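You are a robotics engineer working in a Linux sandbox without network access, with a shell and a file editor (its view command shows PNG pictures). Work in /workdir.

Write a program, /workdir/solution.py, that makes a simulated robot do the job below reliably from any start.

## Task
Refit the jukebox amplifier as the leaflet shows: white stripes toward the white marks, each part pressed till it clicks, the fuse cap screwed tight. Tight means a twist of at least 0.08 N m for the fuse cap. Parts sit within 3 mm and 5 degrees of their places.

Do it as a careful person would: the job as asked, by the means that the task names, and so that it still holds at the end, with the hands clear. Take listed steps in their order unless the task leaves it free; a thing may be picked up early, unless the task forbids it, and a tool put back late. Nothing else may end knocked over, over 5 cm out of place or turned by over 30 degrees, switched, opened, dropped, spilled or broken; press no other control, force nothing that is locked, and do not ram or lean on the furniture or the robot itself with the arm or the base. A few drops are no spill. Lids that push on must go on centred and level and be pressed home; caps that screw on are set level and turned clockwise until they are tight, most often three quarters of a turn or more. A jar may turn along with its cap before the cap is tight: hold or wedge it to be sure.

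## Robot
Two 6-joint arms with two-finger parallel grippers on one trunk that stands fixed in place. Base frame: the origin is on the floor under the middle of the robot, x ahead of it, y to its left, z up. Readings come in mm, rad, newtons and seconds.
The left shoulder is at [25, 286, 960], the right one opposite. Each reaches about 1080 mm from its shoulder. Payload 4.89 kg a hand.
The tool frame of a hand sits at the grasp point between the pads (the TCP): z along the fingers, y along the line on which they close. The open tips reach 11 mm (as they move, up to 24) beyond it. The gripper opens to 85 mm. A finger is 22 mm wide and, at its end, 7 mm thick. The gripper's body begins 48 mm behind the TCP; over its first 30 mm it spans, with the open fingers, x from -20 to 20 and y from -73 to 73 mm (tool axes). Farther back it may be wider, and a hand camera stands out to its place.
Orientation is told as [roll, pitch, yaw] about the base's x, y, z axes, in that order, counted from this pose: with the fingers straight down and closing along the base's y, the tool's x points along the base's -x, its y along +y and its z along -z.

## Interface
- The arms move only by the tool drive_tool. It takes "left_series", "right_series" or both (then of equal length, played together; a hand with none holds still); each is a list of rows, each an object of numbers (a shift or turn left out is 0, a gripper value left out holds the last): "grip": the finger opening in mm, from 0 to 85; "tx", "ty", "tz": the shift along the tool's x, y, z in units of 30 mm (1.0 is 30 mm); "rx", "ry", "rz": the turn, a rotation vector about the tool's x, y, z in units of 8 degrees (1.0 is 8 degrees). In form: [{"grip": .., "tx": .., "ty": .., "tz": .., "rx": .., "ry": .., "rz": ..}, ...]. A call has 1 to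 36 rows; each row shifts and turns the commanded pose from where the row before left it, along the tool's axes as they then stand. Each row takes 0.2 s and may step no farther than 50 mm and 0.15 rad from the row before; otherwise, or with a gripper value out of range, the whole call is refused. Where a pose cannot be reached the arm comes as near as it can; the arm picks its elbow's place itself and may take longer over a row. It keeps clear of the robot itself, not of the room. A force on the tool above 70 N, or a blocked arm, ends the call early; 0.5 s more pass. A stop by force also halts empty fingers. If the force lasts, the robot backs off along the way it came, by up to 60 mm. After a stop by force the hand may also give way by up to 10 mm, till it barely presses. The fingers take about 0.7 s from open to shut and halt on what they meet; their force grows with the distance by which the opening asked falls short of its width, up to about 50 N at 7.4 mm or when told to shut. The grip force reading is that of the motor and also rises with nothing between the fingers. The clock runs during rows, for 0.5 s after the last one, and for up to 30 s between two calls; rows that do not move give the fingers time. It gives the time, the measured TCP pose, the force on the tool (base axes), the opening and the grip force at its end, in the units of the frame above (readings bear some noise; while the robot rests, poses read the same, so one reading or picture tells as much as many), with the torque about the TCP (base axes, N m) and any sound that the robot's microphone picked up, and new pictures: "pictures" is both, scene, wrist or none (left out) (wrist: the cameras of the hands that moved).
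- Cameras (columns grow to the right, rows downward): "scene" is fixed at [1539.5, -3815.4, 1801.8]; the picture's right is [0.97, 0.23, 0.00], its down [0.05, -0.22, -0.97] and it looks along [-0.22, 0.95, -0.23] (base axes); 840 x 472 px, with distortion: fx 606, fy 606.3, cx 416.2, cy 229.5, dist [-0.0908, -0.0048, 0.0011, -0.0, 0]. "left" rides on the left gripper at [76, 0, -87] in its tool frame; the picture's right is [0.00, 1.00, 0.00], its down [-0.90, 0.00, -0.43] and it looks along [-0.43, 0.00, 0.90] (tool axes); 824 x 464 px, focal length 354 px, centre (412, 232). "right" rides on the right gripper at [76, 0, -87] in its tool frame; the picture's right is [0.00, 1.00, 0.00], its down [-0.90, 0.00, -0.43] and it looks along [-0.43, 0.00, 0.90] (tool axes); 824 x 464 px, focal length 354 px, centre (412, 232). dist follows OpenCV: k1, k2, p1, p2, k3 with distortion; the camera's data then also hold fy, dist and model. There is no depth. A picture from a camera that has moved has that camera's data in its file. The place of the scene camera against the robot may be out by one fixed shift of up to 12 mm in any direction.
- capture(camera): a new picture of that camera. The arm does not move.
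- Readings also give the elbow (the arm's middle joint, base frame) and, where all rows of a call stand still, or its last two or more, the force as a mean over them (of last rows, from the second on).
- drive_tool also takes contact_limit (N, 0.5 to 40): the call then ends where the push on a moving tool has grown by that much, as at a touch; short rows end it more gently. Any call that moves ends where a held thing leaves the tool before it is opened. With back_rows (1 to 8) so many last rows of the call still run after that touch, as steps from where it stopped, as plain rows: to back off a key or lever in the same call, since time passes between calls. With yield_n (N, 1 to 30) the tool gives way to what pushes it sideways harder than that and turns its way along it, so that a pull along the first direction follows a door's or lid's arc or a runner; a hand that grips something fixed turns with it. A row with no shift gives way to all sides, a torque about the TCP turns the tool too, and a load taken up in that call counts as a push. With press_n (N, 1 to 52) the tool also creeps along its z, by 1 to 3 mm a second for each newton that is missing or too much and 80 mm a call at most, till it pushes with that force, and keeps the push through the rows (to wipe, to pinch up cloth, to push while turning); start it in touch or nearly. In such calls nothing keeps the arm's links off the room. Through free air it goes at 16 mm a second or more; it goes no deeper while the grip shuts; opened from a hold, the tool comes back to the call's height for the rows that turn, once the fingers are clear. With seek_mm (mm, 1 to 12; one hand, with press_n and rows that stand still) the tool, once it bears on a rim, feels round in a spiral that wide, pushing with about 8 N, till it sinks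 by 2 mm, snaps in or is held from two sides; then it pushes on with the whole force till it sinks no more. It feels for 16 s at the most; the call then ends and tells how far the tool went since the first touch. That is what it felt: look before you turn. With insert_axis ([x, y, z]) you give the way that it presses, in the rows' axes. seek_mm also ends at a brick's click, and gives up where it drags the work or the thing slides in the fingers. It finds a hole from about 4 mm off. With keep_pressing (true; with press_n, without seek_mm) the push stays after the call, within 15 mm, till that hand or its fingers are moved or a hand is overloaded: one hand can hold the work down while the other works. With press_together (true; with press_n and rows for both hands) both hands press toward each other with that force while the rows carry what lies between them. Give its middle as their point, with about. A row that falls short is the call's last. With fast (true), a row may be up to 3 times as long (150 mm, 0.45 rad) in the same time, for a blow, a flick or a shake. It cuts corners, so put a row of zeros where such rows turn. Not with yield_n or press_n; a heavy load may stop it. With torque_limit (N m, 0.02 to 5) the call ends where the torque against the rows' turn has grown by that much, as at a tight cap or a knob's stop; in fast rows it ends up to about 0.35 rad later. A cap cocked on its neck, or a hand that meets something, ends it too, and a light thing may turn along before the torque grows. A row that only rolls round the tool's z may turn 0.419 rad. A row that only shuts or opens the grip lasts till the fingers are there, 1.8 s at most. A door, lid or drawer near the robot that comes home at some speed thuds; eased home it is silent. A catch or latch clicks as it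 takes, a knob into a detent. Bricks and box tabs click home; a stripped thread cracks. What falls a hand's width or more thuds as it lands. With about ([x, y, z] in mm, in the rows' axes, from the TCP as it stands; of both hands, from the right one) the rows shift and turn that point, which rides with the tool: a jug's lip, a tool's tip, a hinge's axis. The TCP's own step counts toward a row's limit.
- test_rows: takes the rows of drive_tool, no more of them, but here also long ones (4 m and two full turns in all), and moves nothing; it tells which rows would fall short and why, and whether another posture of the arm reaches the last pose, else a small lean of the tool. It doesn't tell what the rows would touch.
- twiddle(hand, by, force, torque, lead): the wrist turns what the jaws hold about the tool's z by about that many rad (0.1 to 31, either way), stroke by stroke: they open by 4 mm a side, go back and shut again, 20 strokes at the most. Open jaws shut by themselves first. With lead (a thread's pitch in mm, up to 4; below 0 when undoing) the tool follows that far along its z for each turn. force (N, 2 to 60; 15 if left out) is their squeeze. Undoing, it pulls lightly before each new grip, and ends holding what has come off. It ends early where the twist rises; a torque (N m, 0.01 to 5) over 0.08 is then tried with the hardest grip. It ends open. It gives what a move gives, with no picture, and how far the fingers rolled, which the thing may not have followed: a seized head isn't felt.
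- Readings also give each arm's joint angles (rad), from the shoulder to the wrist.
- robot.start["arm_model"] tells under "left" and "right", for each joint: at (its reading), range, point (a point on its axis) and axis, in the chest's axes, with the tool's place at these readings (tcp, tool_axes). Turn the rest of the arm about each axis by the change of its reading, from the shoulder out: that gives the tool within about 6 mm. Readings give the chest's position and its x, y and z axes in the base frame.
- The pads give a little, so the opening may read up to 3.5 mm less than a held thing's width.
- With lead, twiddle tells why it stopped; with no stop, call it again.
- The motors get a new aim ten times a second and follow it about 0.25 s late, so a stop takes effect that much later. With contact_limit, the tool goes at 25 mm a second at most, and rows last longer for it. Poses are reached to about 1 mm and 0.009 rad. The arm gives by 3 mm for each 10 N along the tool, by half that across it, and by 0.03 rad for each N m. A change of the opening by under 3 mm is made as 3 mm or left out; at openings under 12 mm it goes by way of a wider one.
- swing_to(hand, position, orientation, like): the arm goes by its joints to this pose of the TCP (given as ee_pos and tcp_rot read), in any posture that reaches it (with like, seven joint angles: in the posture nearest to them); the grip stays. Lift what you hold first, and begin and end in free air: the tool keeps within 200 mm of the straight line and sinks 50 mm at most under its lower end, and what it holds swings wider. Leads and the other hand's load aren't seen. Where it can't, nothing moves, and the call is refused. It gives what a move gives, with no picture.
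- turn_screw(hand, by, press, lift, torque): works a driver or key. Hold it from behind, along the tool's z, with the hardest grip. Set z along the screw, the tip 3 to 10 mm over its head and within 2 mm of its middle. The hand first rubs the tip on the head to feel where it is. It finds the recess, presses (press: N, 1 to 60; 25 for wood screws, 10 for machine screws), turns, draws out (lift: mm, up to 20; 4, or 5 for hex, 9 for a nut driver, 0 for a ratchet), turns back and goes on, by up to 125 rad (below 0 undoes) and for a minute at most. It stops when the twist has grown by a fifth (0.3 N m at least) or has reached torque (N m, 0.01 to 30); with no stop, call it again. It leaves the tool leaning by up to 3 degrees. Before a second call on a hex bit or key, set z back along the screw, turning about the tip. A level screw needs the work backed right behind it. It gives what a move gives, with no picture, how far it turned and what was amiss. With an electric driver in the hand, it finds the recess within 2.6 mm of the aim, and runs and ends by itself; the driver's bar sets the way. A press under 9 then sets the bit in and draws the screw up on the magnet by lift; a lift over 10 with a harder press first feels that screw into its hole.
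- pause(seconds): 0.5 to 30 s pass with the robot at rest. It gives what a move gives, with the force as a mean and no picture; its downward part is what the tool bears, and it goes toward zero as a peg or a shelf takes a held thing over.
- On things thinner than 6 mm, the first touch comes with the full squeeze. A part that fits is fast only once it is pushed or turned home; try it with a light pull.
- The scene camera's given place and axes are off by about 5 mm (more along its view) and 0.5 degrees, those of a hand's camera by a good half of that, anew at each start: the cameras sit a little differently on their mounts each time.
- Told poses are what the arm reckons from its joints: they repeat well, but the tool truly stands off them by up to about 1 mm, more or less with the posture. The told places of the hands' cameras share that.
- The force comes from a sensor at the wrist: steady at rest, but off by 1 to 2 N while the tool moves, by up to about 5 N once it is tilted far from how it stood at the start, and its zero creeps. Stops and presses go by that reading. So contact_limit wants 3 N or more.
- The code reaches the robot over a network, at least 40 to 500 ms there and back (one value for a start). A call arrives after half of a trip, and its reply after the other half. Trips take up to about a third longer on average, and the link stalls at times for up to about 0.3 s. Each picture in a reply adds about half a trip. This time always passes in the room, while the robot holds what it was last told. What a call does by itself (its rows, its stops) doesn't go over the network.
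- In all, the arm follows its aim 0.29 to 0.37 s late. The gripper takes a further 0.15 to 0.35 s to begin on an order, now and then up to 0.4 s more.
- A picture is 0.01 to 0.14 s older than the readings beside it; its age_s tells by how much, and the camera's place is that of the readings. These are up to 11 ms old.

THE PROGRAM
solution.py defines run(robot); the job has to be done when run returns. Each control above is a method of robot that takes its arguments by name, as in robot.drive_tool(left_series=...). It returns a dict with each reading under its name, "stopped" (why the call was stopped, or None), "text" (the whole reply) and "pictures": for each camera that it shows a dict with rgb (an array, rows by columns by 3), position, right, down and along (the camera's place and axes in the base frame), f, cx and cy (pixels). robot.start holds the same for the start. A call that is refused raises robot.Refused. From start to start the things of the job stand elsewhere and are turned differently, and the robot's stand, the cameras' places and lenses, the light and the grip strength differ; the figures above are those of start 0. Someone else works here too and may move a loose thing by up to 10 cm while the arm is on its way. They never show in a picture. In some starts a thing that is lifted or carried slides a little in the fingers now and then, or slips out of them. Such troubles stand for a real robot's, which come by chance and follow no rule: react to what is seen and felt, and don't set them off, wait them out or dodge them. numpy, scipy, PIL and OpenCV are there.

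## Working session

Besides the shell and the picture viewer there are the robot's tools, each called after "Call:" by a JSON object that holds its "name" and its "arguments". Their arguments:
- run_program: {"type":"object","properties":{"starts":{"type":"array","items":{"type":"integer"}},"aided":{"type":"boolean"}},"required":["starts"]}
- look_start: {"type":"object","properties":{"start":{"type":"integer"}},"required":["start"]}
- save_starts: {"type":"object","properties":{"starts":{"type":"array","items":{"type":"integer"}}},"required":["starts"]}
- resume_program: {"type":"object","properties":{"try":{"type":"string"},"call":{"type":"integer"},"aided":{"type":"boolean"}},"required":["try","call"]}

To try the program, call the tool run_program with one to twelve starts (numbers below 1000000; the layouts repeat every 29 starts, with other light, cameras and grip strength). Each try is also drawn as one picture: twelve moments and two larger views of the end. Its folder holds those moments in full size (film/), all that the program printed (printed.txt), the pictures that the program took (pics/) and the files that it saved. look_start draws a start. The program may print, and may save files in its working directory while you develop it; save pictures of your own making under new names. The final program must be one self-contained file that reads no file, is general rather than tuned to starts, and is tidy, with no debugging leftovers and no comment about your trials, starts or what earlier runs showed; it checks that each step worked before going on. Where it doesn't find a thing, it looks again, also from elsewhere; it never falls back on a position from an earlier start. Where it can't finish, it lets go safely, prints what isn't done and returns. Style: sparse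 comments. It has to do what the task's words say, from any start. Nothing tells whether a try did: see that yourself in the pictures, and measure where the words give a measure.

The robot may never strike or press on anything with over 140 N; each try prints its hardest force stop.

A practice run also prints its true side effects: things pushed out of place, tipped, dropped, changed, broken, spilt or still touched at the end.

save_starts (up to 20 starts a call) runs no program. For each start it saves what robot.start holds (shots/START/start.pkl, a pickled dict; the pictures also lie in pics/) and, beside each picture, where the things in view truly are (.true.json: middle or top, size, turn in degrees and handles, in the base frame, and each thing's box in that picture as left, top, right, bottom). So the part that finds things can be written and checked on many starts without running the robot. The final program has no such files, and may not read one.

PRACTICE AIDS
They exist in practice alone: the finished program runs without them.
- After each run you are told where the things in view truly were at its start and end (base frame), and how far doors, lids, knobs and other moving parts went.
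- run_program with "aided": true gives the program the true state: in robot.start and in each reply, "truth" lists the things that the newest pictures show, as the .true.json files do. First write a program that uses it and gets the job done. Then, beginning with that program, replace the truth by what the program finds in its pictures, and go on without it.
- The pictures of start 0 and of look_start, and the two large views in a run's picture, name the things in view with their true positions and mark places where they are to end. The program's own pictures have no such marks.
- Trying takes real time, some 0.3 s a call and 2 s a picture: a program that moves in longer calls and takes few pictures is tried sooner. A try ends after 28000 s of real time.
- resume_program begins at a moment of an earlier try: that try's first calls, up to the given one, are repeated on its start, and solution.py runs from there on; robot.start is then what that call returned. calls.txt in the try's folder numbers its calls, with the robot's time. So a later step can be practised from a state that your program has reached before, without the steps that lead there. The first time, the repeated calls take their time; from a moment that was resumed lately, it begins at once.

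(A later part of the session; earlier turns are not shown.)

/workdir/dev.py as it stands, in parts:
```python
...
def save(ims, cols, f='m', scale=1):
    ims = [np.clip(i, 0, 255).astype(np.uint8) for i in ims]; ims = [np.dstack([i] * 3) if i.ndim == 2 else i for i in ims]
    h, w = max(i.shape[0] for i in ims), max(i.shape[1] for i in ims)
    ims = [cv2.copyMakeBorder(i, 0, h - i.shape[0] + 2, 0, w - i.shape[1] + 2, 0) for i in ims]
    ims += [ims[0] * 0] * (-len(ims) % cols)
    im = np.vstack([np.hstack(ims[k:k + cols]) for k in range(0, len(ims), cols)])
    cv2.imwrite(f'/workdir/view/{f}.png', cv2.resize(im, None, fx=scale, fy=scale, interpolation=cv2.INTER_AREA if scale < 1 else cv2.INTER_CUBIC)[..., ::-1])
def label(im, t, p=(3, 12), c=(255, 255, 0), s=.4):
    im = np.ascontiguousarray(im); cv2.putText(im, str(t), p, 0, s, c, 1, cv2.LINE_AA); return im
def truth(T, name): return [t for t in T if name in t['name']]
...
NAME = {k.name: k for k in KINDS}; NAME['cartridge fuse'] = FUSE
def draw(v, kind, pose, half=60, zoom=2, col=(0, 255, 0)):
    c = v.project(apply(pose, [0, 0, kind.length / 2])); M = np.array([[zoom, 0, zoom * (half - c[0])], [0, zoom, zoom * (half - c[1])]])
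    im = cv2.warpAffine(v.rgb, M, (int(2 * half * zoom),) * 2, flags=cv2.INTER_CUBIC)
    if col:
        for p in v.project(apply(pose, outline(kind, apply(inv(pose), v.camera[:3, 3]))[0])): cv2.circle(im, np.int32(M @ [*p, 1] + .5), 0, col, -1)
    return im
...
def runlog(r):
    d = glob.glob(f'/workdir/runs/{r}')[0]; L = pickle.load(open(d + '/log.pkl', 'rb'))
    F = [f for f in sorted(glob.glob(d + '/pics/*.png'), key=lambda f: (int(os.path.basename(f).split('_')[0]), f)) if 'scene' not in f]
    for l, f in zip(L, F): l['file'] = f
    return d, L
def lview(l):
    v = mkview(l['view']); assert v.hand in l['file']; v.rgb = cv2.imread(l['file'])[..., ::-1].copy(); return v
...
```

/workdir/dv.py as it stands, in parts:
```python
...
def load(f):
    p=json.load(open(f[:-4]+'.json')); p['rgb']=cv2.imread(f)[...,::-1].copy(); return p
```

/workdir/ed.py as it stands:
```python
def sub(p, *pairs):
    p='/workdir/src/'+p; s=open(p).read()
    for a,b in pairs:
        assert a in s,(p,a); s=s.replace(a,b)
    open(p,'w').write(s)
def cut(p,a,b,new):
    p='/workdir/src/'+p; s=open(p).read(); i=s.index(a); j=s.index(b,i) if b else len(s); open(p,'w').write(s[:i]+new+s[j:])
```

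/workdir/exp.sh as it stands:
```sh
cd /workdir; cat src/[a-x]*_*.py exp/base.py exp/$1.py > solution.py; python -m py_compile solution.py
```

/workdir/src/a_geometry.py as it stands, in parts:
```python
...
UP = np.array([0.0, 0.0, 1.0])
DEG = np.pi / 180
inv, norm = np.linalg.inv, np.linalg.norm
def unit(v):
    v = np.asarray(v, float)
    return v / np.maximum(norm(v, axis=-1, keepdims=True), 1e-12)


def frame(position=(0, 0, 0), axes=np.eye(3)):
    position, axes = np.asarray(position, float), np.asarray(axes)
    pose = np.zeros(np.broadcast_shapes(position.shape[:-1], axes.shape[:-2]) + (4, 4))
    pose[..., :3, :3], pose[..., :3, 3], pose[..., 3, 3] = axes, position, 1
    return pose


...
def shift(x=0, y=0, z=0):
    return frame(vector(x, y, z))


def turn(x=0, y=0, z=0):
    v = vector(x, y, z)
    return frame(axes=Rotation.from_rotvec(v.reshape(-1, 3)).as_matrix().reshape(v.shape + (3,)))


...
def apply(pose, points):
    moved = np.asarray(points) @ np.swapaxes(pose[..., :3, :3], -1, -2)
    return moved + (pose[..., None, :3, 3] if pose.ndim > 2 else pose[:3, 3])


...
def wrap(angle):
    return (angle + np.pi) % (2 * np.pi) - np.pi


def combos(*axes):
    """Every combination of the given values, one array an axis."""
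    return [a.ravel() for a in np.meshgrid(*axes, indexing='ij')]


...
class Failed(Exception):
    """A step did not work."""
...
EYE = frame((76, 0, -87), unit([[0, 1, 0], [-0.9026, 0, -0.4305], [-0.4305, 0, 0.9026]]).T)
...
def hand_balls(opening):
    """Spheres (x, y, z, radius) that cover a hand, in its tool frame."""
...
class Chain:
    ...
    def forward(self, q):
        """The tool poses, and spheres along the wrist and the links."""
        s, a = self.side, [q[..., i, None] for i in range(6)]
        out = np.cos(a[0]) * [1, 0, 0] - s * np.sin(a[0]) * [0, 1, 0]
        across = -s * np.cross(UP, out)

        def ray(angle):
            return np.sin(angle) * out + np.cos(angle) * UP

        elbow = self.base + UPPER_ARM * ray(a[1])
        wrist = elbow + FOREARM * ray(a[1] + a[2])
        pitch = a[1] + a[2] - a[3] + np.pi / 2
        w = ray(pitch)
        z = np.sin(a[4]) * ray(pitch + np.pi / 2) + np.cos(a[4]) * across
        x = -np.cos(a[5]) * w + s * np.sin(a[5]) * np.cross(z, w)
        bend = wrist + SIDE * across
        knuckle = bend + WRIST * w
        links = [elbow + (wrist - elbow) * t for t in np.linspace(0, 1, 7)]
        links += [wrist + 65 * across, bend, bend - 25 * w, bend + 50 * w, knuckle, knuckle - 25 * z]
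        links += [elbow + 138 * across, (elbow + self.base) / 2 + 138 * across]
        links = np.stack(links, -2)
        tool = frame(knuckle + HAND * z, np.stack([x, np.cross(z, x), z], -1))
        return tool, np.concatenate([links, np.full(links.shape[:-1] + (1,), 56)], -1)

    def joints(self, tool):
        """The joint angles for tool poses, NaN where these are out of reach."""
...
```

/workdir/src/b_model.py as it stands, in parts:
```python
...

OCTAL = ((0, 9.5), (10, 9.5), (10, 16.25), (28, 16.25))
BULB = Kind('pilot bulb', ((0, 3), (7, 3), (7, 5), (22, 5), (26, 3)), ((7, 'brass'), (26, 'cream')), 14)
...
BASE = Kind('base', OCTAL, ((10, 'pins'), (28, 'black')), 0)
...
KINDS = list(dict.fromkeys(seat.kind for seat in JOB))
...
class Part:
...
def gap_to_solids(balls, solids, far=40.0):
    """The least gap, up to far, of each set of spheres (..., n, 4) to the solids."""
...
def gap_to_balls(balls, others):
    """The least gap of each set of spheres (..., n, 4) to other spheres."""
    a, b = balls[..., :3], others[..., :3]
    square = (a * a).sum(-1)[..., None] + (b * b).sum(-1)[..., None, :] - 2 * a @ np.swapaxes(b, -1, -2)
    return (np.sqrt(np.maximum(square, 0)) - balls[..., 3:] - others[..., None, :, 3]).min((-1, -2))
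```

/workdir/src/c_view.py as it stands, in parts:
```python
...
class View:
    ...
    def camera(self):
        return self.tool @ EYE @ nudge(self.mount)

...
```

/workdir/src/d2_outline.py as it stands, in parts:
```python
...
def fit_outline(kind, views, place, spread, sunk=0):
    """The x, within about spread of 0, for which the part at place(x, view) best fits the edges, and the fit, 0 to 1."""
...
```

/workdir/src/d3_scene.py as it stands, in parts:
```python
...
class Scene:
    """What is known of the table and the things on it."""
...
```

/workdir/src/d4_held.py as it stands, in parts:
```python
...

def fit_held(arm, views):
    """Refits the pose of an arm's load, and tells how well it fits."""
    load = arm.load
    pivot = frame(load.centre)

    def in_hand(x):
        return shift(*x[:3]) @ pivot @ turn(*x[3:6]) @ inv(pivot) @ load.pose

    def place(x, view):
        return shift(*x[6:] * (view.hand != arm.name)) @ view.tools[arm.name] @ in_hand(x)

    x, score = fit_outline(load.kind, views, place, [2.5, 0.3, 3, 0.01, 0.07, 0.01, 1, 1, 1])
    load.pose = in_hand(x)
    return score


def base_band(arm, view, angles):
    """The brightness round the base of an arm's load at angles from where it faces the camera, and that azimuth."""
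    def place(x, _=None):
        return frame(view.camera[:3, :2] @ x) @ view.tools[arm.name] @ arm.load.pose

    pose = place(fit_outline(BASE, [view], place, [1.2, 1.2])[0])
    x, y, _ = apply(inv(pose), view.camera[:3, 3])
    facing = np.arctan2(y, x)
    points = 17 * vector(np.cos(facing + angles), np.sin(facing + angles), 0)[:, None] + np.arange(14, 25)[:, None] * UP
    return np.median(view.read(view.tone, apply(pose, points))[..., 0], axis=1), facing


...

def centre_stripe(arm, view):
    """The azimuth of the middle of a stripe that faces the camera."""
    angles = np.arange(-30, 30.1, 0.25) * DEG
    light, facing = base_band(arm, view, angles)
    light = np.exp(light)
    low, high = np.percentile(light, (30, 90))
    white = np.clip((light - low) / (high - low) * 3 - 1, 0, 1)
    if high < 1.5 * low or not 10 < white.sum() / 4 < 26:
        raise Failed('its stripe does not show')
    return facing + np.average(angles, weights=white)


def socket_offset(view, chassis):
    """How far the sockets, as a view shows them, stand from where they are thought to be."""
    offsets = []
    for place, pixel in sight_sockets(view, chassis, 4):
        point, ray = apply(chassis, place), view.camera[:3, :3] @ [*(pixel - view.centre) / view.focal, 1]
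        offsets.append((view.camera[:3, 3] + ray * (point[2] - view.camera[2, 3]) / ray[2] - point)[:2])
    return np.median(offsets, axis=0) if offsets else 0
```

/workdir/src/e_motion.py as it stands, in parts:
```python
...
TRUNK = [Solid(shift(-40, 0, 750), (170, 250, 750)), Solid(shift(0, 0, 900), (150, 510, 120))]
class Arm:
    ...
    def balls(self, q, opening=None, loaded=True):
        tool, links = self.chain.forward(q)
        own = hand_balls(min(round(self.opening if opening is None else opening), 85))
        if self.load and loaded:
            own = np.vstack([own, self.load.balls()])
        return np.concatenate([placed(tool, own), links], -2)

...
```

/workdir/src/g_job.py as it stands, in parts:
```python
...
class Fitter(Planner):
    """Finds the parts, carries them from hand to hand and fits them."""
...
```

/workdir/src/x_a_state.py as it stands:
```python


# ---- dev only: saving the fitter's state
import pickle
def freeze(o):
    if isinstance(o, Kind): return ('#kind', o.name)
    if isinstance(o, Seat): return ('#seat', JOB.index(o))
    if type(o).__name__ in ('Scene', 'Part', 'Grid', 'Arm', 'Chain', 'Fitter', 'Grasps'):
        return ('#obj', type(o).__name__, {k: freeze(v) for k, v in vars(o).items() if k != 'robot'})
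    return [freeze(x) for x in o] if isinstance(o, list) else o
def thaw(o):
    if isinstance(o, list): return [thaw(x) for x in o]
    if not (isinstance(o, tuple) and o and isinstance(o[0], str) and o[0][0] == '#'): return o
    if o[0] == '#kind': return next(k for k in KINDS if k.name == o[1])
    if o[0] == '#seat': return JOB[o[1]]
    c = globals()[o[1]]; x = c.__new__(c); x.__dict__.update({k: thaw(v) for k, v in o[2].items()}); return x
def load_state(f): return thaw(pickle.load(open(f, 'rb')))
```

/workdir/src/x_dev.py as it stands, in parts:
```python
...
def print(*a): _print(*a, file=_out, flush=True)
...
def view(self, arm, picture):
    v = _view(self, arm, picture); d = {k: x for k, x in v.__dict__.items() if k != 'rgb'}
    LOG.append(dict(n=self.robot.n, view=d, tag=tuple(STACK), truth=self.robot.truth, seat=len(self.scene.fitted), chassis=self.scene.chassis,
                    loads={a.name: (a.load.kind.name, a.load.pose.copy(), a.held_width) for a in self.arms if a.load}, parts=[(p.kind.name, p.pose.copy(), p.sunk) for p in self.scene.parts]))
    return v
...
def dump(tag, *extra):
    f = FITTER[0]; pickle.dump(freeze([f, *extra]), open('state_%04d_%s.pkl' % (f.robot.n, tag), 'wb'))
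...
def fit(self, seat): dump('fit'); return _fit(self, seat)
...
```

Call:
{"name": "run_program", "arguments": {"starts": [0], "aided": true}}

```text
start 0: the program ran to its end; ended at 6 s after 8 calls; force stops 0; side effects: none; picture: runs/031_start0/film.png
truly, at the start (base frame, mm): amplifier chassis middle [752.0, 80.0, 787.0], turned -45.0 degrees; cartridge fuse middle [793.0, -194.0, 750.0], turned -45.0 degrees; small valve middle [834.0, -319.0, 740.0], turned 178.0 degrees; valve shield middle [416.0, 179.0, 744.0], turned -18.0 degrees; small valve middle [763.0, -262.0, 740.0], turned 83.0 degrees; valve shield middle [611.0, 220.0, 744.0], turned 115.0 degrees; small valve middle [930.0, -291.0, 740.0], turned -65.0 degrees; valve shield middle [578.0, -3.0, 744.0], turned -72.0 degrees; capacitor middle [896.0, -371.0, 747.0], turned 72.0 degrees; tall valve middle [682.0, -141.0, 750.0], turned 121.0 degrees; output valve middle [1004.0, -118.0, 746.0], turned -57.0 degrees; output valve middle [651.0, -48.0, 746.0], turned -17.0 degrees; fuse cap middle [453.0, 27.0, 742.0], turned 22.0 degrees; pilot bulb middle [739.0, -211.0, 735.0], turned -77.0 degrees; lamp cover middle [555.0, 79.0, 741.0], turned -46.0 degrees; volume knob middle [590.0, -101.0, 740.0], turned -2.0 degrees
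truly, at the end (base frame, mm): amplifier chassis middle [752.0, 80.0, 787.0], turned -45.0 degrees; cartridge fuse middle [793.0, -194.0, 750.0], turned -45.0 degrees; small valve middle [834.0, -319.0, 740.0], turned 178.0 degrees; valve shield middle [416.0, 179.0, 744.0], turned -18.0 degrees; small valve middle [763.0, -262.0, 740.0], turned 83.0 degrees; valve shield middle [611.0, 220.0, 744.0], turned 115.0 degrees; small valve middle [930.0, -291.0, 740.0], turned -65.0 degrees; valve shield middle [578.0, -3.0, 744.0], turned -72.0 degrees; capacitor middle [896.0, -371.0, 747.0], turned 72.0 degrees; tall valve middle [682.0, -141.0, 750.0], turned 121.0 degrees; output valve middle [1004.0, -118.0, 746.0], turned -57.0 degrees; output valve middle [651.0, -48.0, 746.0], turned -17.0 degrees; fuse cap middle [453.0, 27.0, 742.0], turned 22.0 degrees; pilot bulb middle [739.0, -211.0, 735.0], turned -77.0 degrees; lamp cover middle [555.0, 79.0, 741.0], turned -46.0 degrees; volume knob middle [590.0, -101.0, 740.0], turned -2.0 degrees
fitted 0
```

```bash
cd /workdir && cat runs/031*/trace.txt | cut -c1-720
```

```text
-0.4 2.0 every row is in reach
-0.1 1.8 right hand would fall short: row 33, 34, 35, 36 (row 33: the arm would meet the robot's body; short by 23.0 mm and 0.052 rad; no clear posture reaches the last pose from here)
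0.2 1.6 right hand would fall short: row 25, 26, 27, 28, 29, 30, 31, 32, 33, 34, 35, 36 (row 25: the arm would meet the other arm; short by 11.0 mm and 0.017 rad; no clear posture reaches the last pose from here; it does with the tool turned by [-0.175, -0.192, 0.0] r
0.5 1.3 right hand would fall short: row 25, 26, 27, 28, 29, 30, 31, 32, 33, 34, 35, 36 (row 25: the arm would meet the other arm; short by 7.0 mm and 0.017 rad; another posture of the arm reaches the last pose)
0.8 0.9 right hand would fall short: row 26, 27, 28, 29, 30, 31, 32, 33, 34, 35, 36 (row 26: the arm would meet the other arm; short by 47.0 mm and 0.052 rad; another posture of the arm reaches the last pose)
1.0 0.6 right hand would fall short: row 26, 27, 28, 29, 30, 31, 32, 33, 34, 35, 36 (row 26: the arm would meet the other arm; short by 13.0 mm and 0.017 rad; no clear posture reaches the last pose from here; it does with the tool turned by [0.175, 0.192, 0.0] rad abo
1.25 0.25 right hand would fall short: row 27, 28, 29, 30, 31, 32, 33, 34, 35, 36 (row 27: the arm would meet the other arm; short by 30.0 mm and 0.035 rad; no clear posture reaches the last pose from here; it does with the tool turned by [0.524, 0.035, 0.0] rad about t
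cpu 1 clock 4.3
```

```bash
cd /workdir && cat > exp/map.py <<'E'
import re
def resumed(robot): pass
def _run(robot):
    f=Fitter(robot,Scene()); L,R=f.arms; rng=np.random.default_rng(1); out=[]
    def rows(arm,poses):
        steps=inv(np.concatenate([arm.aim[None],poses[:-1]]))@poses; tv=Rotation.from_matrix(steps[:,:3,:3]).as_rotvec()/(8*DEG)
        return [dict(zip(('tx','ty','tz','rx','ry','rz'),map(float,[*s[:3,3]/30,*r]))) for s,r in zip(steps,tv)]
    def rand(arm,c,s):
        while True:
            P=frame(c+s*rng.normal(size=(200,3))*[1,1,.4],Rotation.random(200,random_state=rng).as_matrix()); q=arm.chain.joints(P)
            ok=np.isfinite(q[:,0])&(P[:,2,2]<.2)&(P[:,2,3]>760)
            if ok.any(): return q[ok][0]
            s=s*1.3
    park=np.array([-0.77,-0.36,1.95,1.58,1.57,-0.77])
    while len(out)<500:
        c=np.array([rng.uniform(300,750),rng.uniform(-500,500),rng.uniform(800,1000)]); mode=rng.integers(3)
        goal=[rand(L,c,70),rand(R,c,70)]
        if mode==0: goal[int(c[1]<0)]=park
        mover=int(goal[0] is park) if mode==0 else rng.integers(2)
        home=[park,park]; home[1-mover]=goal[1-mover]; home[mover]=goal[mover]*[0,1,1,1,1,1]+[-.3,0,0,0,0,0]
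        Q=[np.vstack([np.linspace(a.q,h,11)[1:],np.linspace(h,g,27)[1:]]) for a,h,g in zip(f.arms,home,goal)]
        B=[a.balls(q,85) for a,q in zip(f.arms,Q)]
        if min(gap_to_balls(B[0],B[1]).min(),gap_to_solids(B[mover][:,:-2],TRUNK,200).min())>70: continue
        try: t=robot.r.test_rows(left_series=rows(L,L.chain.forward(Q[0])[0]),right_series=rows(R,R.chain.forward(Q[1])[0]))['text']
        except robot.Refused as e: continue
        out.append((Q,t))
    pickle.dump(out,open('map.pkl','wb'))
E
bash exp.sh map
```

```text
(no output)
```

Call:
{"name": "run_program", "arguments": {"starts": [0], "aided": true}}

```text
start 0: the program ran to its end; ended at 143 s after 500 calls; force stops 0; side effects: none; picture: runs/032_start0/film.png
truly, at the start (base frame, mm): amplifier chassis middle [752.0, 80.0, 787.0], turned -45.0 degrees; cartridge fuse middle [793.0, -194.0, 750.0], turned -45.0 degrees; small valve middle [834.0, -319.0, 740.0], turned 178.0 degrees; valve shield middle [416.0, 179.0, 744.0], turned -18.0 degrees; small valve middle [763.0, -262.0, 740.0], turned 83.0 degrees; valve shield middle [611.0, 220.0, 744.0], turned 115.0 degrees; small valve middle [930.0, -291.0, 740.0], turned -65.0 degrees; valve shield middle [578.0, -3.0, 744.0], turned -72.0 degrees; capacitor middle [896.0, -371.0, 747.0], turned 72.0 degrees; tall valve middle [682.0, -141.0, 750.0], turned 121.0 degrees; output valve middle [1004.0, -118.0, 746.0], turned -57.0 degrees; output valve middle [651.0, -48.0, 746.0], turned -17.0 degrees; fuse cap middle [453.0, 27.0, 742.0], turned 22.0 degrees; pilot bulb middle [739.0, -211.0, 735.0], turned -77.0 degrees; lamp cover middle [555.0, 79.0, 741.0], turned -46.0 degrees; volume knob middle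 [590.0, -101.0, 740.0], turned -2.0 degrees
truly, at the end (base frame, mm): amplifier chassis middle [752.0, 80.0, 787.0], turned -45.0 degrees; cartridge fuse middle [793.0, -194.0, 750.0], turned -45.0 degrees; small valve middle [834.0, -319.0, 740.0], turned 178.0 degrees; valve shield middle [416.0, 179.0, 744.0], turned -18.0 degrees; small valve middle [763.0, -262.0, 740.0], turned 83.0 degrees; valve shield middle [611.0, 220.0, 744.0], turned 115.0 degrees; small valve middle [930.0, -291.0, 740.0], turned -65.0 degrees; valve shield middle [578.0, -3.0, 744.0], turned -72.0 degrees; capacitor middle [896.0, -371.0, 747.0], turned 72.0 degrees; tall valve middle [682.0, -141.0, 750.0], turned 121.0 degrees; output valve middle [1004.0, -118.0, 746.0], turned -57.0 degrees; output valve middle [651.0, -48.0, 746.0], turned -17.0 degrees; fuse cap middle [453.0, 27.0, 742.0], turned 22.0 degrees; pilot bulb middle [739.0, -211.0, 735.0], turned -77.0 degrees; lamp cover middle [555.0, 79.0, 741.0], turned -46.0 degrees; volume knob middle [590.0, -101.0, 740.0], turned -2.0 degrees
fitted 0
```

```bash
cd /workdir && cat > t/m.py <<'E'
from dev import *
import re, collections
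st=pickle.load(open('shots/0/start.pkl','rb')); A=[Arm(n,st) for n in ('left','right')]
out=pickle.load(open(glob.glob('runs/032*/map.pkl')[0],'rb')); H=len(hand_balls(85))
def nm(i): return 'hand%d'%(i-H) if H-14<=i<H else 'fing' if i<H else 'L%d'%(i-H)
S=collections.defaultdict(list); free=[]
for Q,t in out:
    m=re.findall(r'(left|right) hand would fall short: .*?\(row (\d+): ([^;]*);',t)
    k=min([int(x[1]) for x in m] or [37])-1
    B=[a.balls(q,85) for a,q in zip(A,Q)]
    if k>0: free.append(gap_to_balls(B[0][:k],B[1][:k]).min())
    if not m or k<11: continue
    who,_,why=min(m,key=lambda x:int(x[1]))
    if 'other' in why:
        a,b=B[0][k],B[1][k]; D=norm(a[:,None,:3]-b[:,:3],axis=-1)-a[:,3:]-b[:,3]; i,j=np.unravel_index(D.argmin(),D.shape)
        S[why].append((round(D.min()),nm(i),nm(j)))
    elif 'body' in why:
        b=B[who=='right'][k]; g=[gap_to_solids(x[None,None],TRUNK,300)[0] for x in b[:-2]]; i=int(np.argmin(g)); S[why].append((round(g[i]),nm(i),b[i,:3].round().tolist()))
    else: S[why].append(0)
for w,v in S.items(): print(w,len(v),sorted(v)[::-1][:40] if v[0] else '')
print(np.percentile(free,[0,5,25,50]))
E
./py t/m.py
```

```text
the arm would meet the other arm 171 [(204, 'fing', 'hand-5'), (167, 'hand-5', 'L14'), (164, 'L13', 'L14'), (163, 'L13', 'L14'), (151, 'fing', 'L11'), (144, 'L9', 'L14'), (134, 'L14', 'L11'), (123, 'fing', 'fing'), (112, 'hand-5', 'fing'), (94, 'L14', 'L11'), (91, 'L9', 'L14'), (64, 'L14', 'L12'), (61, 'L14', 'L9'), (60, 'L11', 'fing'), (58, 'fing', 'hand-1'), (57, 'L11', 'L14'), (55, 'L9', 'L14'), (37, 'fing', 'hand-1'), (32, 'L12', 'L13'), (30, 'fing', 'fing'), (27, 'L13', 'fing'), (25, 'L13', 'hand-6'), (21, 'L13', 'L12'), (19, 'L12', 'L14'), (12, 'fing', 'fing'), (11, 'L11', 'L14'), (9, 'L6', 'fing'), (-1,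 'L12', 'L13'), (-3, 'fing', 'fing'), (-8, 'L6', 'L10'), (-9, 'fing', 'hand-7'), (-9, 'fing', 'fing'), (-9, 'fing', 'L11'), (-12, 'fing', 'fing'), (-12, 'L9', 'L6'), (-14, 'fing', 'L12'), (-15, 'hand-5', 'L11'), (-15, 'L8', 'L12'), (-15, 'L10', 'fing'), (-16, 'L6', 'L10')]
the arm would meet the robot's body 4 [(-17, 'L9', [189.0, -40.0, 806.0]), (-19, 'L9', [184.0, 38.0, 765.0]), (-28, 'L12', [178.0, 27.0, 903.0]), (-30, 'L12', [176.0, 140.0, 934.0])]
[-59.23 -42.91 -21.74  -1.28]
```

```bash
cd /workdir && python - <<'E'
from ed import *
sub('a_geometry.py',("""        links += [elbow + 138 * across, (elbow + self.base) / 2 + 138 * across]
""","""        links += [self.base + (elbow - self.base) * t + 138 * across for t in np.linspace(0, 1, 6)]
        links += [self.base + 0 * across, self.base - 90 * UP + 0 * across]
"""))
E
sed -i 's/for x in b\[:-2\]/for x in b[:-8]/; s/S\[why\].append((round(D.min()),nm(i),nm(j)))/S[why].append((round(D.min()),nm(i),nm(j),round(float(gap_to_balls(B[0][k-1],B[1][k-1])))))/; s/\[:40\]/[:22]/' t/m.py; ./py t/m.py; python - <<'E'
import pickle
st=pickle.load(open('/workdir/shots/0/start.pkl','rb')); print(st['arm_model']['left'])
E
```

```text
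the arm would meet the other arm 171 [(27, 'fing', 'L14', 54), (27, 'L18', 'fing', 60), (24, 'L13', 'fing', 57), (22, 'L17', 'hand-6', 31), (21, 'L18', 'L12', 25), (20, 'L13', 'fing', 35), (9, 'L6', 'fing', 22), (9, 'L13', 'L11', 43), (8, 'L9', 'L13', 50), (8, 'L8', 'L13', 47), (8, 'L11', 'L13', 8), (6, 'L13', 'L12', 38), (6, 'L12', 'L13', 48), (5, 'L13', 'L8', 45), (5, 'L13', 'L12', 31), (4, 'L13', 'hand-6', 44), (3, 'L13', 'hand-5', 38), (1, 'L12', 'L13', 39), (0, 'fing', 'L13', 36), (0, 'L13', 'L12', 32), (0, 'L12', 'L17', 13), (-1, 'L12', 'L18', 23)]
the arm would meet the robot's body 4 [(-17, 'L9', [189.0, -40.0, 806.0]), (-19, 'L9', [184.0, 38.0, 765.0]), (-28, 'L12', [178.0, 27.0, 903.0]), (-30, 'L12', [176.0, 140.0, 934.0])]
[-59.23 -42.91 -21.74  -1.98]
{'at': [0.25569, 0.1309, 0.0, 1.7462, 1.87815, 1.57062, 0.25534], 'range': [[-2.96706, 2.96706], [-1.65806, 1.95477], [0.0, 0.0], [0.03491, 2.86234], [-1.15192, 4.76475], [-2.96706, 2.96706], [-3.05433, 3.05433]], 'point': [[60.0, 420.0, 0.0], [25.1, 286.5, 0.0], [25.1, 286.5, 0.0], [111.9, 399.2, 421.4], [473.5, 304.7, 303.1], [441.4, 181.8, 303.1], [538.2, 156.5, 203.2]], 'axis': [[0.0, 0.0, -1.0], [0.2529, 0.9675, 0.0], [0.0, 0.0, 0.0], [0.2529, 0.9675, 0.0], [-0.2529, -0.9675, 0.0], [0.9675, -0.2529, 0.0009], [-0.0009, 0.0003, 1.0]], 'slides': [False, False, False, False, False, False, False], 'tcp': [538.3, 156.4, 61.2], 'tool_axes': [[-1.0, 0.0004, -0.0009], [0.0004, 1.0, -0.0003], [0.0009, -0.0003, -1.0]]}
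```

```bash
cd /workdir && python - <<'E'
from ed import *
cut('d4_held.py',"def fit_held(","def base_band",'''def fit_in_hand(arm, views, pose, leeway):
    """Refits the pose of a load that may have slid by about leeway; gives it and how well it fits."""
    pivot = frame(Part(arm.load.kind, pose).centre)

    def in_hand(x):
        return shift(*x[:3]) @ pivot @ turn(*x[3:6]) @ inv(pivot) @ pose

    def place(x, view):
        return shift(*x[6:] * (view.hand != arm.name)) @ view.tools[arm.name] @ in_hand(x)

    x, score = fit_outline(arm.load.kind, views, place, [leeway, 0.3, leeway, 0.01, leeway / 40, 0.01, 1, 1, 1])
    return in_hand(x), score


def search_in_hand(arm, views):
    starts = shift(*combos((-6, 0, 6), (0,), (-6, 0, 6))) @ arm.load.pose
    pose, _ = max((fit_in_hand(arm, views, start, 3.5) for start in starts), key=lambda fit: fit[1])
    return fit_in_hand(arm, views, pose, 1.5)


def fit_held(arm, views):
    """Brings the pose of an arm's load up to date, and tells how well it fits."""
    near, far = fit_in_hand(arm, views, arm.load.pose, 2.8), search_in_hand(arm, views)
    arm.load.pose, score = far if far[1] > near[1] + 0.04 else near
    return score


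def has_slid(arm, view):
    """Whether the hand's own camera shows its load clearly better somewhere else."""
    return search_in_hand(arm, [view])[1] > fit_in_hand(arm, [view], arm.load.pose, 0.5)[1] + 0.15


''')
cut('d4_held.py',"def centre_stripe(","def socket_offset",'''def centre_stripe(arm, view):
    """The azimuth of the middle of a stripe that faces the camera, by its two sharp edges."""
    angles = np.arange(-36, 36.1, 0.25) * DEG
    light, facing = base_band(arm, view, angles)
    step = np.exp(light[12:]) - np.exp(light[:-12])
    first, width = combos(np.arange(len(step) - 88), np.arange(48, 88))
    k = (np.sqrt(np.maximum(step[first], 0) * np.maximum(-step[first + width], 0))).argmax()
    rise, fall = first[k] + 6, first[k] + width[k] + 6
    if light[rise + 8:fall - 8].mean() - light[[rise - 6, fall + 6]].min() < 0.5:
        raise Failed('its stripe does not show')
    return facing + (angles[rise] + angles[fall]) / 2


''')
E
cat > t/g.py <<'E'
from dev import *
class A: pass
for d in sorted(glob.glob('runs/%s*'%sys.argv[1])):
  d,L=runlog(os.path.basename(d)); out=[]
  for i,hv in enumerate(L):
    if hv['tag'][-1:]==('lower',) and NAME[list(hv['loads'].values())[0][0]].keyed and L[i-1]['tag'][-1]=='inspect':
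        h,(k,p,w)=list(hv['loads'].items())[0]; a=A(); a.name=h; a.load=Part(NAME[k],p)
        try: c=centre_stripe(a,lview(L[i-1]))
        except Failed: c=np.nan
        P=hv['view']['tools'][h]@p; t=min(truth(hv['truth'],k),key=lambda t:norm(t['centre']-P[:3,3]))
        e=wrap(np.arctan2(P[1,0],P[0,0])+np.pi/2-t['yaw']*DEG); out.append('%s %.1f>%.1f'%(k[:3],e/DEG,(e+c)/DEG))
  print(d[-7:],out)
E
./py t/g.py 024; cat > t/j.py <<'E'
from dev import *
class A: pass
R=[]
for d in sorted(glob.glob('runs/%s*'%sys.argv[1])):
  d,L=runlog(os.path.basename(d))
  for i,hv in enumerate(L):
    if hv['tag'][-1:]==('lower',):
        h,(k,p,w)=list(hv['loads'].items())[0]; a=A(); a.name=h; a.load=Part(NAME[k],p); v=lview(hv)
        c=apply(v.tool,a.load.centre); T=truth(hv['truth'],k); t=min(T,key=lambda t:norm(t['centre']-c)) if T else {'centre':c,'tilt':-1}
        s0=fit_in_hand(a,[v],p,.5)[1]; P,s1=search_in_hand(a,[v])
        a.load=Part(NAME[k],shift(3,0,2)@p); s2=fit_in_hand(a,[v],a.load.pose,.5)[1]
        R.append((round(s1-s0,2),d[-2:],hv['n'],k[:7],'%.2f'%s0,'err %.1f'%norm(t['centre']-c),t['tilt'],'sim %.2f'%(s1-s2)))
for r in sorted(R)[::-1][:14]: print(*r)
for k in KINDS: print(k.name,np.array([float(r[-1][4:]) for r in R if r[3]==k.name[:7]][:10]))
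E
./py t/j.py 024
```

```text
_start0 ['cap 0.1>-0.4', 'out 2.0>0.6', 'out 0.4>-0.2', 'tal -0.2>-0.4']
_start1 []
start11 ['cap 2.5>-2.1', 'out 3.4>3.2']
start19 ['cap -1.1>0.9']
_start2 ['cap 4.1>2.3', 'out 1.8>1.9', 'out 2.0>2.3', 'tal 1.0>0.8']
start23 ['cap -2.4>-2.9', 'cap 6.7>1.4', 'out 0.6>0.5', 'out -0.3>-0.0', 'tal -0.2>-0.2']
_start4 ['cap 2.5>0.8', 'out 1.2>1.0', 'out -0.1>-0.7', 'tal -0.6>-0.7']
_start6 []
0.48 23 691 capacit 0.35 err 6.2 6 sim 0.27
0.43 t4 233 fuse ca 0.45 err 1.0 0 sim 0.74
0.43 t2 160 volume  0.27 err 1.3 1 sim 0.61
0.38 t2 241 fuse ca 0.59 err 2.0 1 sim 0.77
0.38 t0 239 fuse ca 0.52 err 0.8 1 sim 0.77
0.34 t2 93 pilot b 0.00 err 0.6 1 sim 0.34
0.3 t6 238 fuse ca 0.50 err 1.9 1 sim 0.69
0.29 t1 237 fuse ca 0.62 err 1.7 0 sim 0.74
0.29 11 272 fuse ca 0.50 err 0.6 1 sim 0.55
0.29 11 177 volume  0.43 err 1.5 0 sim 0.66
0.27 23 721 capacit 0.63 err 2.0 2 sim 0.32
0.27 11 91 pilot b 0.00 err 1.0 1 sim 0.27
0.25 19 150 volume  0.39 err 1.6 0 sim 0.51
0.21 23 628 valve s 0.46 err 1.1 1 sim 0.44
pilot bulb [ 0.   -0.01  0.27  0.    0.34  0.    0.    0.  ]
fuse [0.18 0.   0.   0.   0.45 0.   0.   0.3 ]
volume knob [0.67 0.56 0.66 0.51 0.61 0.66 0.65 0.54]
lamp cover [0.64 0.51 0.6  0.5  0.47 0.3  0.34 0.45]
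fuse cap [0.77 0.74 0.55 0.74 0.77 0.78 0.74 0.69]
small valve [0.33 0.37 0.44 0.35 0.25 0.3  0.35 0.45 0.51 0.33]
valve shield [0.4  0.29 0.38 0.34 0.43 0.3  0.41 0.23 0.4  0.37]
capacitor [0.68 0.57 0.61 0.61 0.27 0.32 0.57]
output valve [0.37 0.46 0.49 0.38 0.39 0.42 0.34 0.45 0.43]
tall valve [0.48 0.41 0.3  0.36]
```

```bash
cd /workdir && cat > t/i.py <<'E'
from dev import *
class A: pass
ims=[]
for r in ('024_start11','024_start2','024_start23'):
  d,L=runlog(r)
  for i,hv in enumerate(L):
    if hv['tag'][-1:]==('lower',) and NAME[list(hv['loads'].values())[0][0]].keyed and L[i-1]['tag'][-1]=='inspect':
        h,(k,p,w)=list(hv['loads'].items())[0]; a=A(); a.name=h; a.load=Part(NAME[k],p); v=lview(L[i-1])
        c=centre_stripe(a,v); P=hv['view']['tools'][h]@p; t=min(truth(hv['truth'],k),key=lambda t:norm(t['centre']-P[:3,3]))
        e=wrap(np.arctan2(P[1,0],P[0,0])+np.pi/2-t['yaw']*DEG)
        if abs(e+c)<1.8*DEG: continue
        def place(x,_=None): return frame(v.camera[:3,:2]@x)@v.tools[h]@p
        x,s=fit_outline(BASE,[v],place,[1.2,1.2]); v.rgb=np.uint8((v.rgb/255)**.6*255)
        eye=apply(inv(place(x)),v.camera[:3,3])
        ims.append(label(draw(v,BASE,place(x),55,2.8),'%s %.1f x %s tilt %d el %.0f'%(k[:3],(e+c)/DEG,x.round(1),t['tilt'],np.arctan2(19-eye[2],norm(eye[:2]))/DEG)))
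save(ims,5)
E
./py t/i.py
```

```text
(no output)
```

View /workdir/view/m.png

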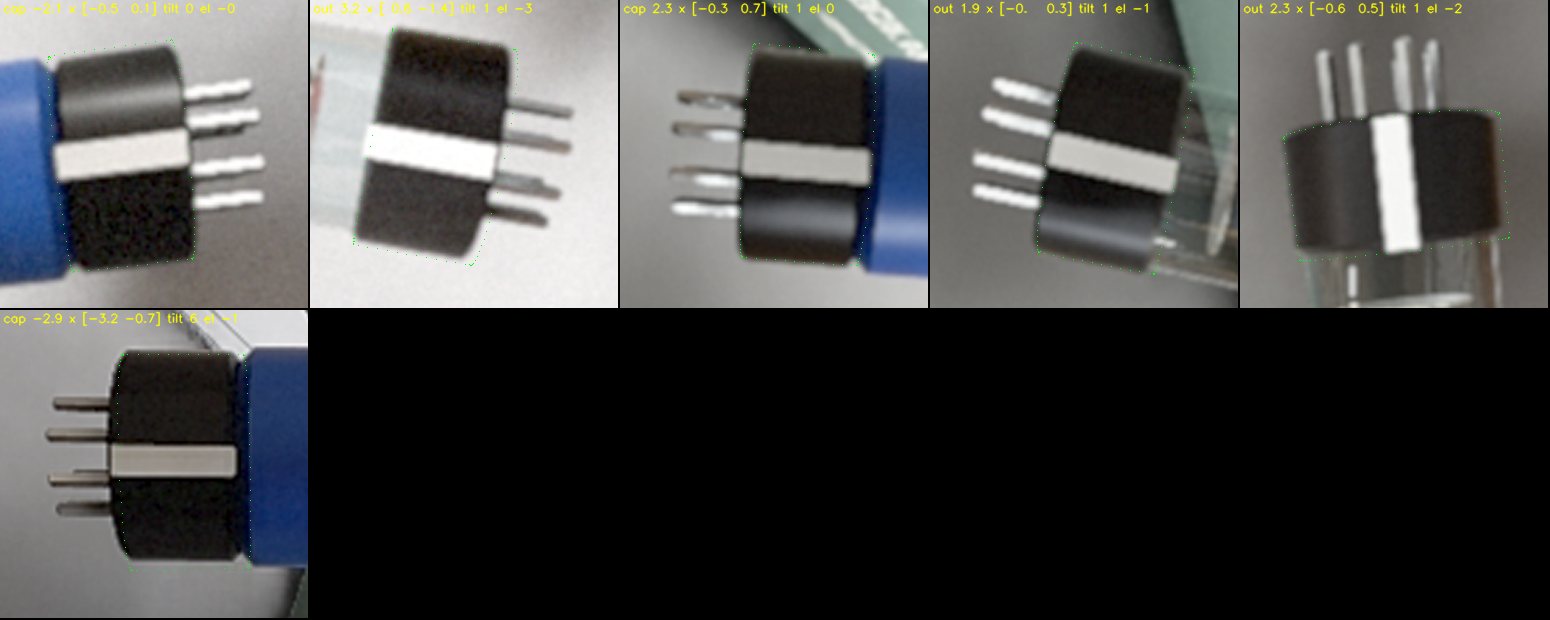

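```bash
cd /workdir && python - <<'E'
from ed import *
sub('d4_held.py',("""    def place(x, _=None):
        return frame(view.camera[:3, :2] @ x) @ view.tools[arm.name] @ arm.load.pose

    pose = place(fit_outline(BASE, [view], place, [1.2, 1.2])[0])
""","""    held = view.tools[arm.name] @ arm.load.pose
    ways = np.column_stack([view.camera[:3, :2], unit(apply(held, [0, 0, 19]) - view.camera[:3, 3])])

    def place(x, _=None):
        return frame(ways @ x) @ held

    pose = place(fit_outline(BASE, [view], place, [1.5, 1.5, 6])[0])
"""),
("""    return search_in_hand(arm, [view])[1] > fit_in_hand(arm, [view], arm.load.pose, 0.5)[1] + 0.15
""","""    (pose, there), (_, here) = search_in_hand(arm, [view]), fit_in_hand(arm, [view], arm.load.pose, 1)
    sight = unit(arm.load.centre - EYE[:3, 3])
    across = norm(np.cross(Part(arm.load.kind, pose).centre - arm.load.centre, sight))
    return here > 0 and there > here + 0.1 and across > 2
"""))
sub('b_model.py',("((0, 9.5), (10, 9.5), (10, 16.25), (28, 16.25))","((0, 9.5), (10, 9.5), (10, 16), (28, 16))"))
E
./py t/g.py 024; cat > t/j.py <<'E'
from dev import *
class A: pass
n=0; hit={}
for d in sorted(glob.glob('runs/%s*'%sys.argv[1])):
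  d,L=runlog(os.path.basename(d))
  for i,hv in enumerate(L):
    if hv['tag'][-1:]==('lower',):
        h,(k,p,w)=list(hv['loads'].items())[0]; a=A(); a.name=h; a.load=Part(NAME[k],p); v=lview(hv)
        c=apply(v.tool,a.load.centre); T=truth(hv['truth'],k); t=min(T,key=lambda t:norm(t['centre']-c)) if T else {'centre':c,'tilt':-1}
        s=has_slid(a,v); n+=1
        if s or norm(t['centre']-c)>2.6: print(d[-2:],hv['n'],k,s,apply(inv(v.tool),t['centre'])-a.load.centre)
        a.load=Part(NAME[k],shift(3,0,2)@p); hit.setdefault(k,[]).append(has_slid(a,v))
print(n,{k:round(np.mean(v),1) for k,v in hit.items()})
E
./py t/j.py 024
```

```text
_start0 ['cap 0.1>-0.2', 'out 2.0>-0.8', 'out 0.4>-0.2', 'tal -0.2>1.3']
_start1 []
start11 ['cap 2.5>-0.7', 'out 3.4>4.6']
start19 ['cap -1.1>-0.4']
_start2 ['cap 4.1>-0.1', 'out 1.8>-0.3', 'out 2.0>0.1', 'tal 1.0>-0.2']
start23 ['cap -2.4>-0.3', 'cap 6.7>-0.5', 'out 0.6>1.0', 'out -0.3>0.2', 'tal -0.2>-0.7']
_start4 ['cap 2.5>0.6', 'out 1.2>-0.4', 'out -0.1>-0.6', 'tal -0.6>-0.6']
_start6 []
11 323 small valve False [-1.3  -1.06  3.19]
t2 129 fuse False [-0.95  0.98 -2.33]
t2 286 small valve False [ 1.04 -0.19 -2.51]
t2 380 small valve False [ 2.13  0.41 -1.47]
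t2 735 tall valve True [-0.4   0.74  0.38]
23 343 fuse cap False [ 1.55 -0.32 -3.71]
23 691 capacitor True [4.36 0.22 4.36]
98 {'pilot bulb': np.float64(0.0), 'fuse': np.float64(0.2), 'volume knob': np.float64(0.9), 'lamp cover': np.float64(0.9), 'fuse cap': np.float64(0.8), 'small valve': np.float64(1.0), 'valve shield': np.float64(1.0), 'capacitor': np.float64(0.4), 'output valve': np.float64(0.1), 'tall valve': np.float64(0.2)}
```

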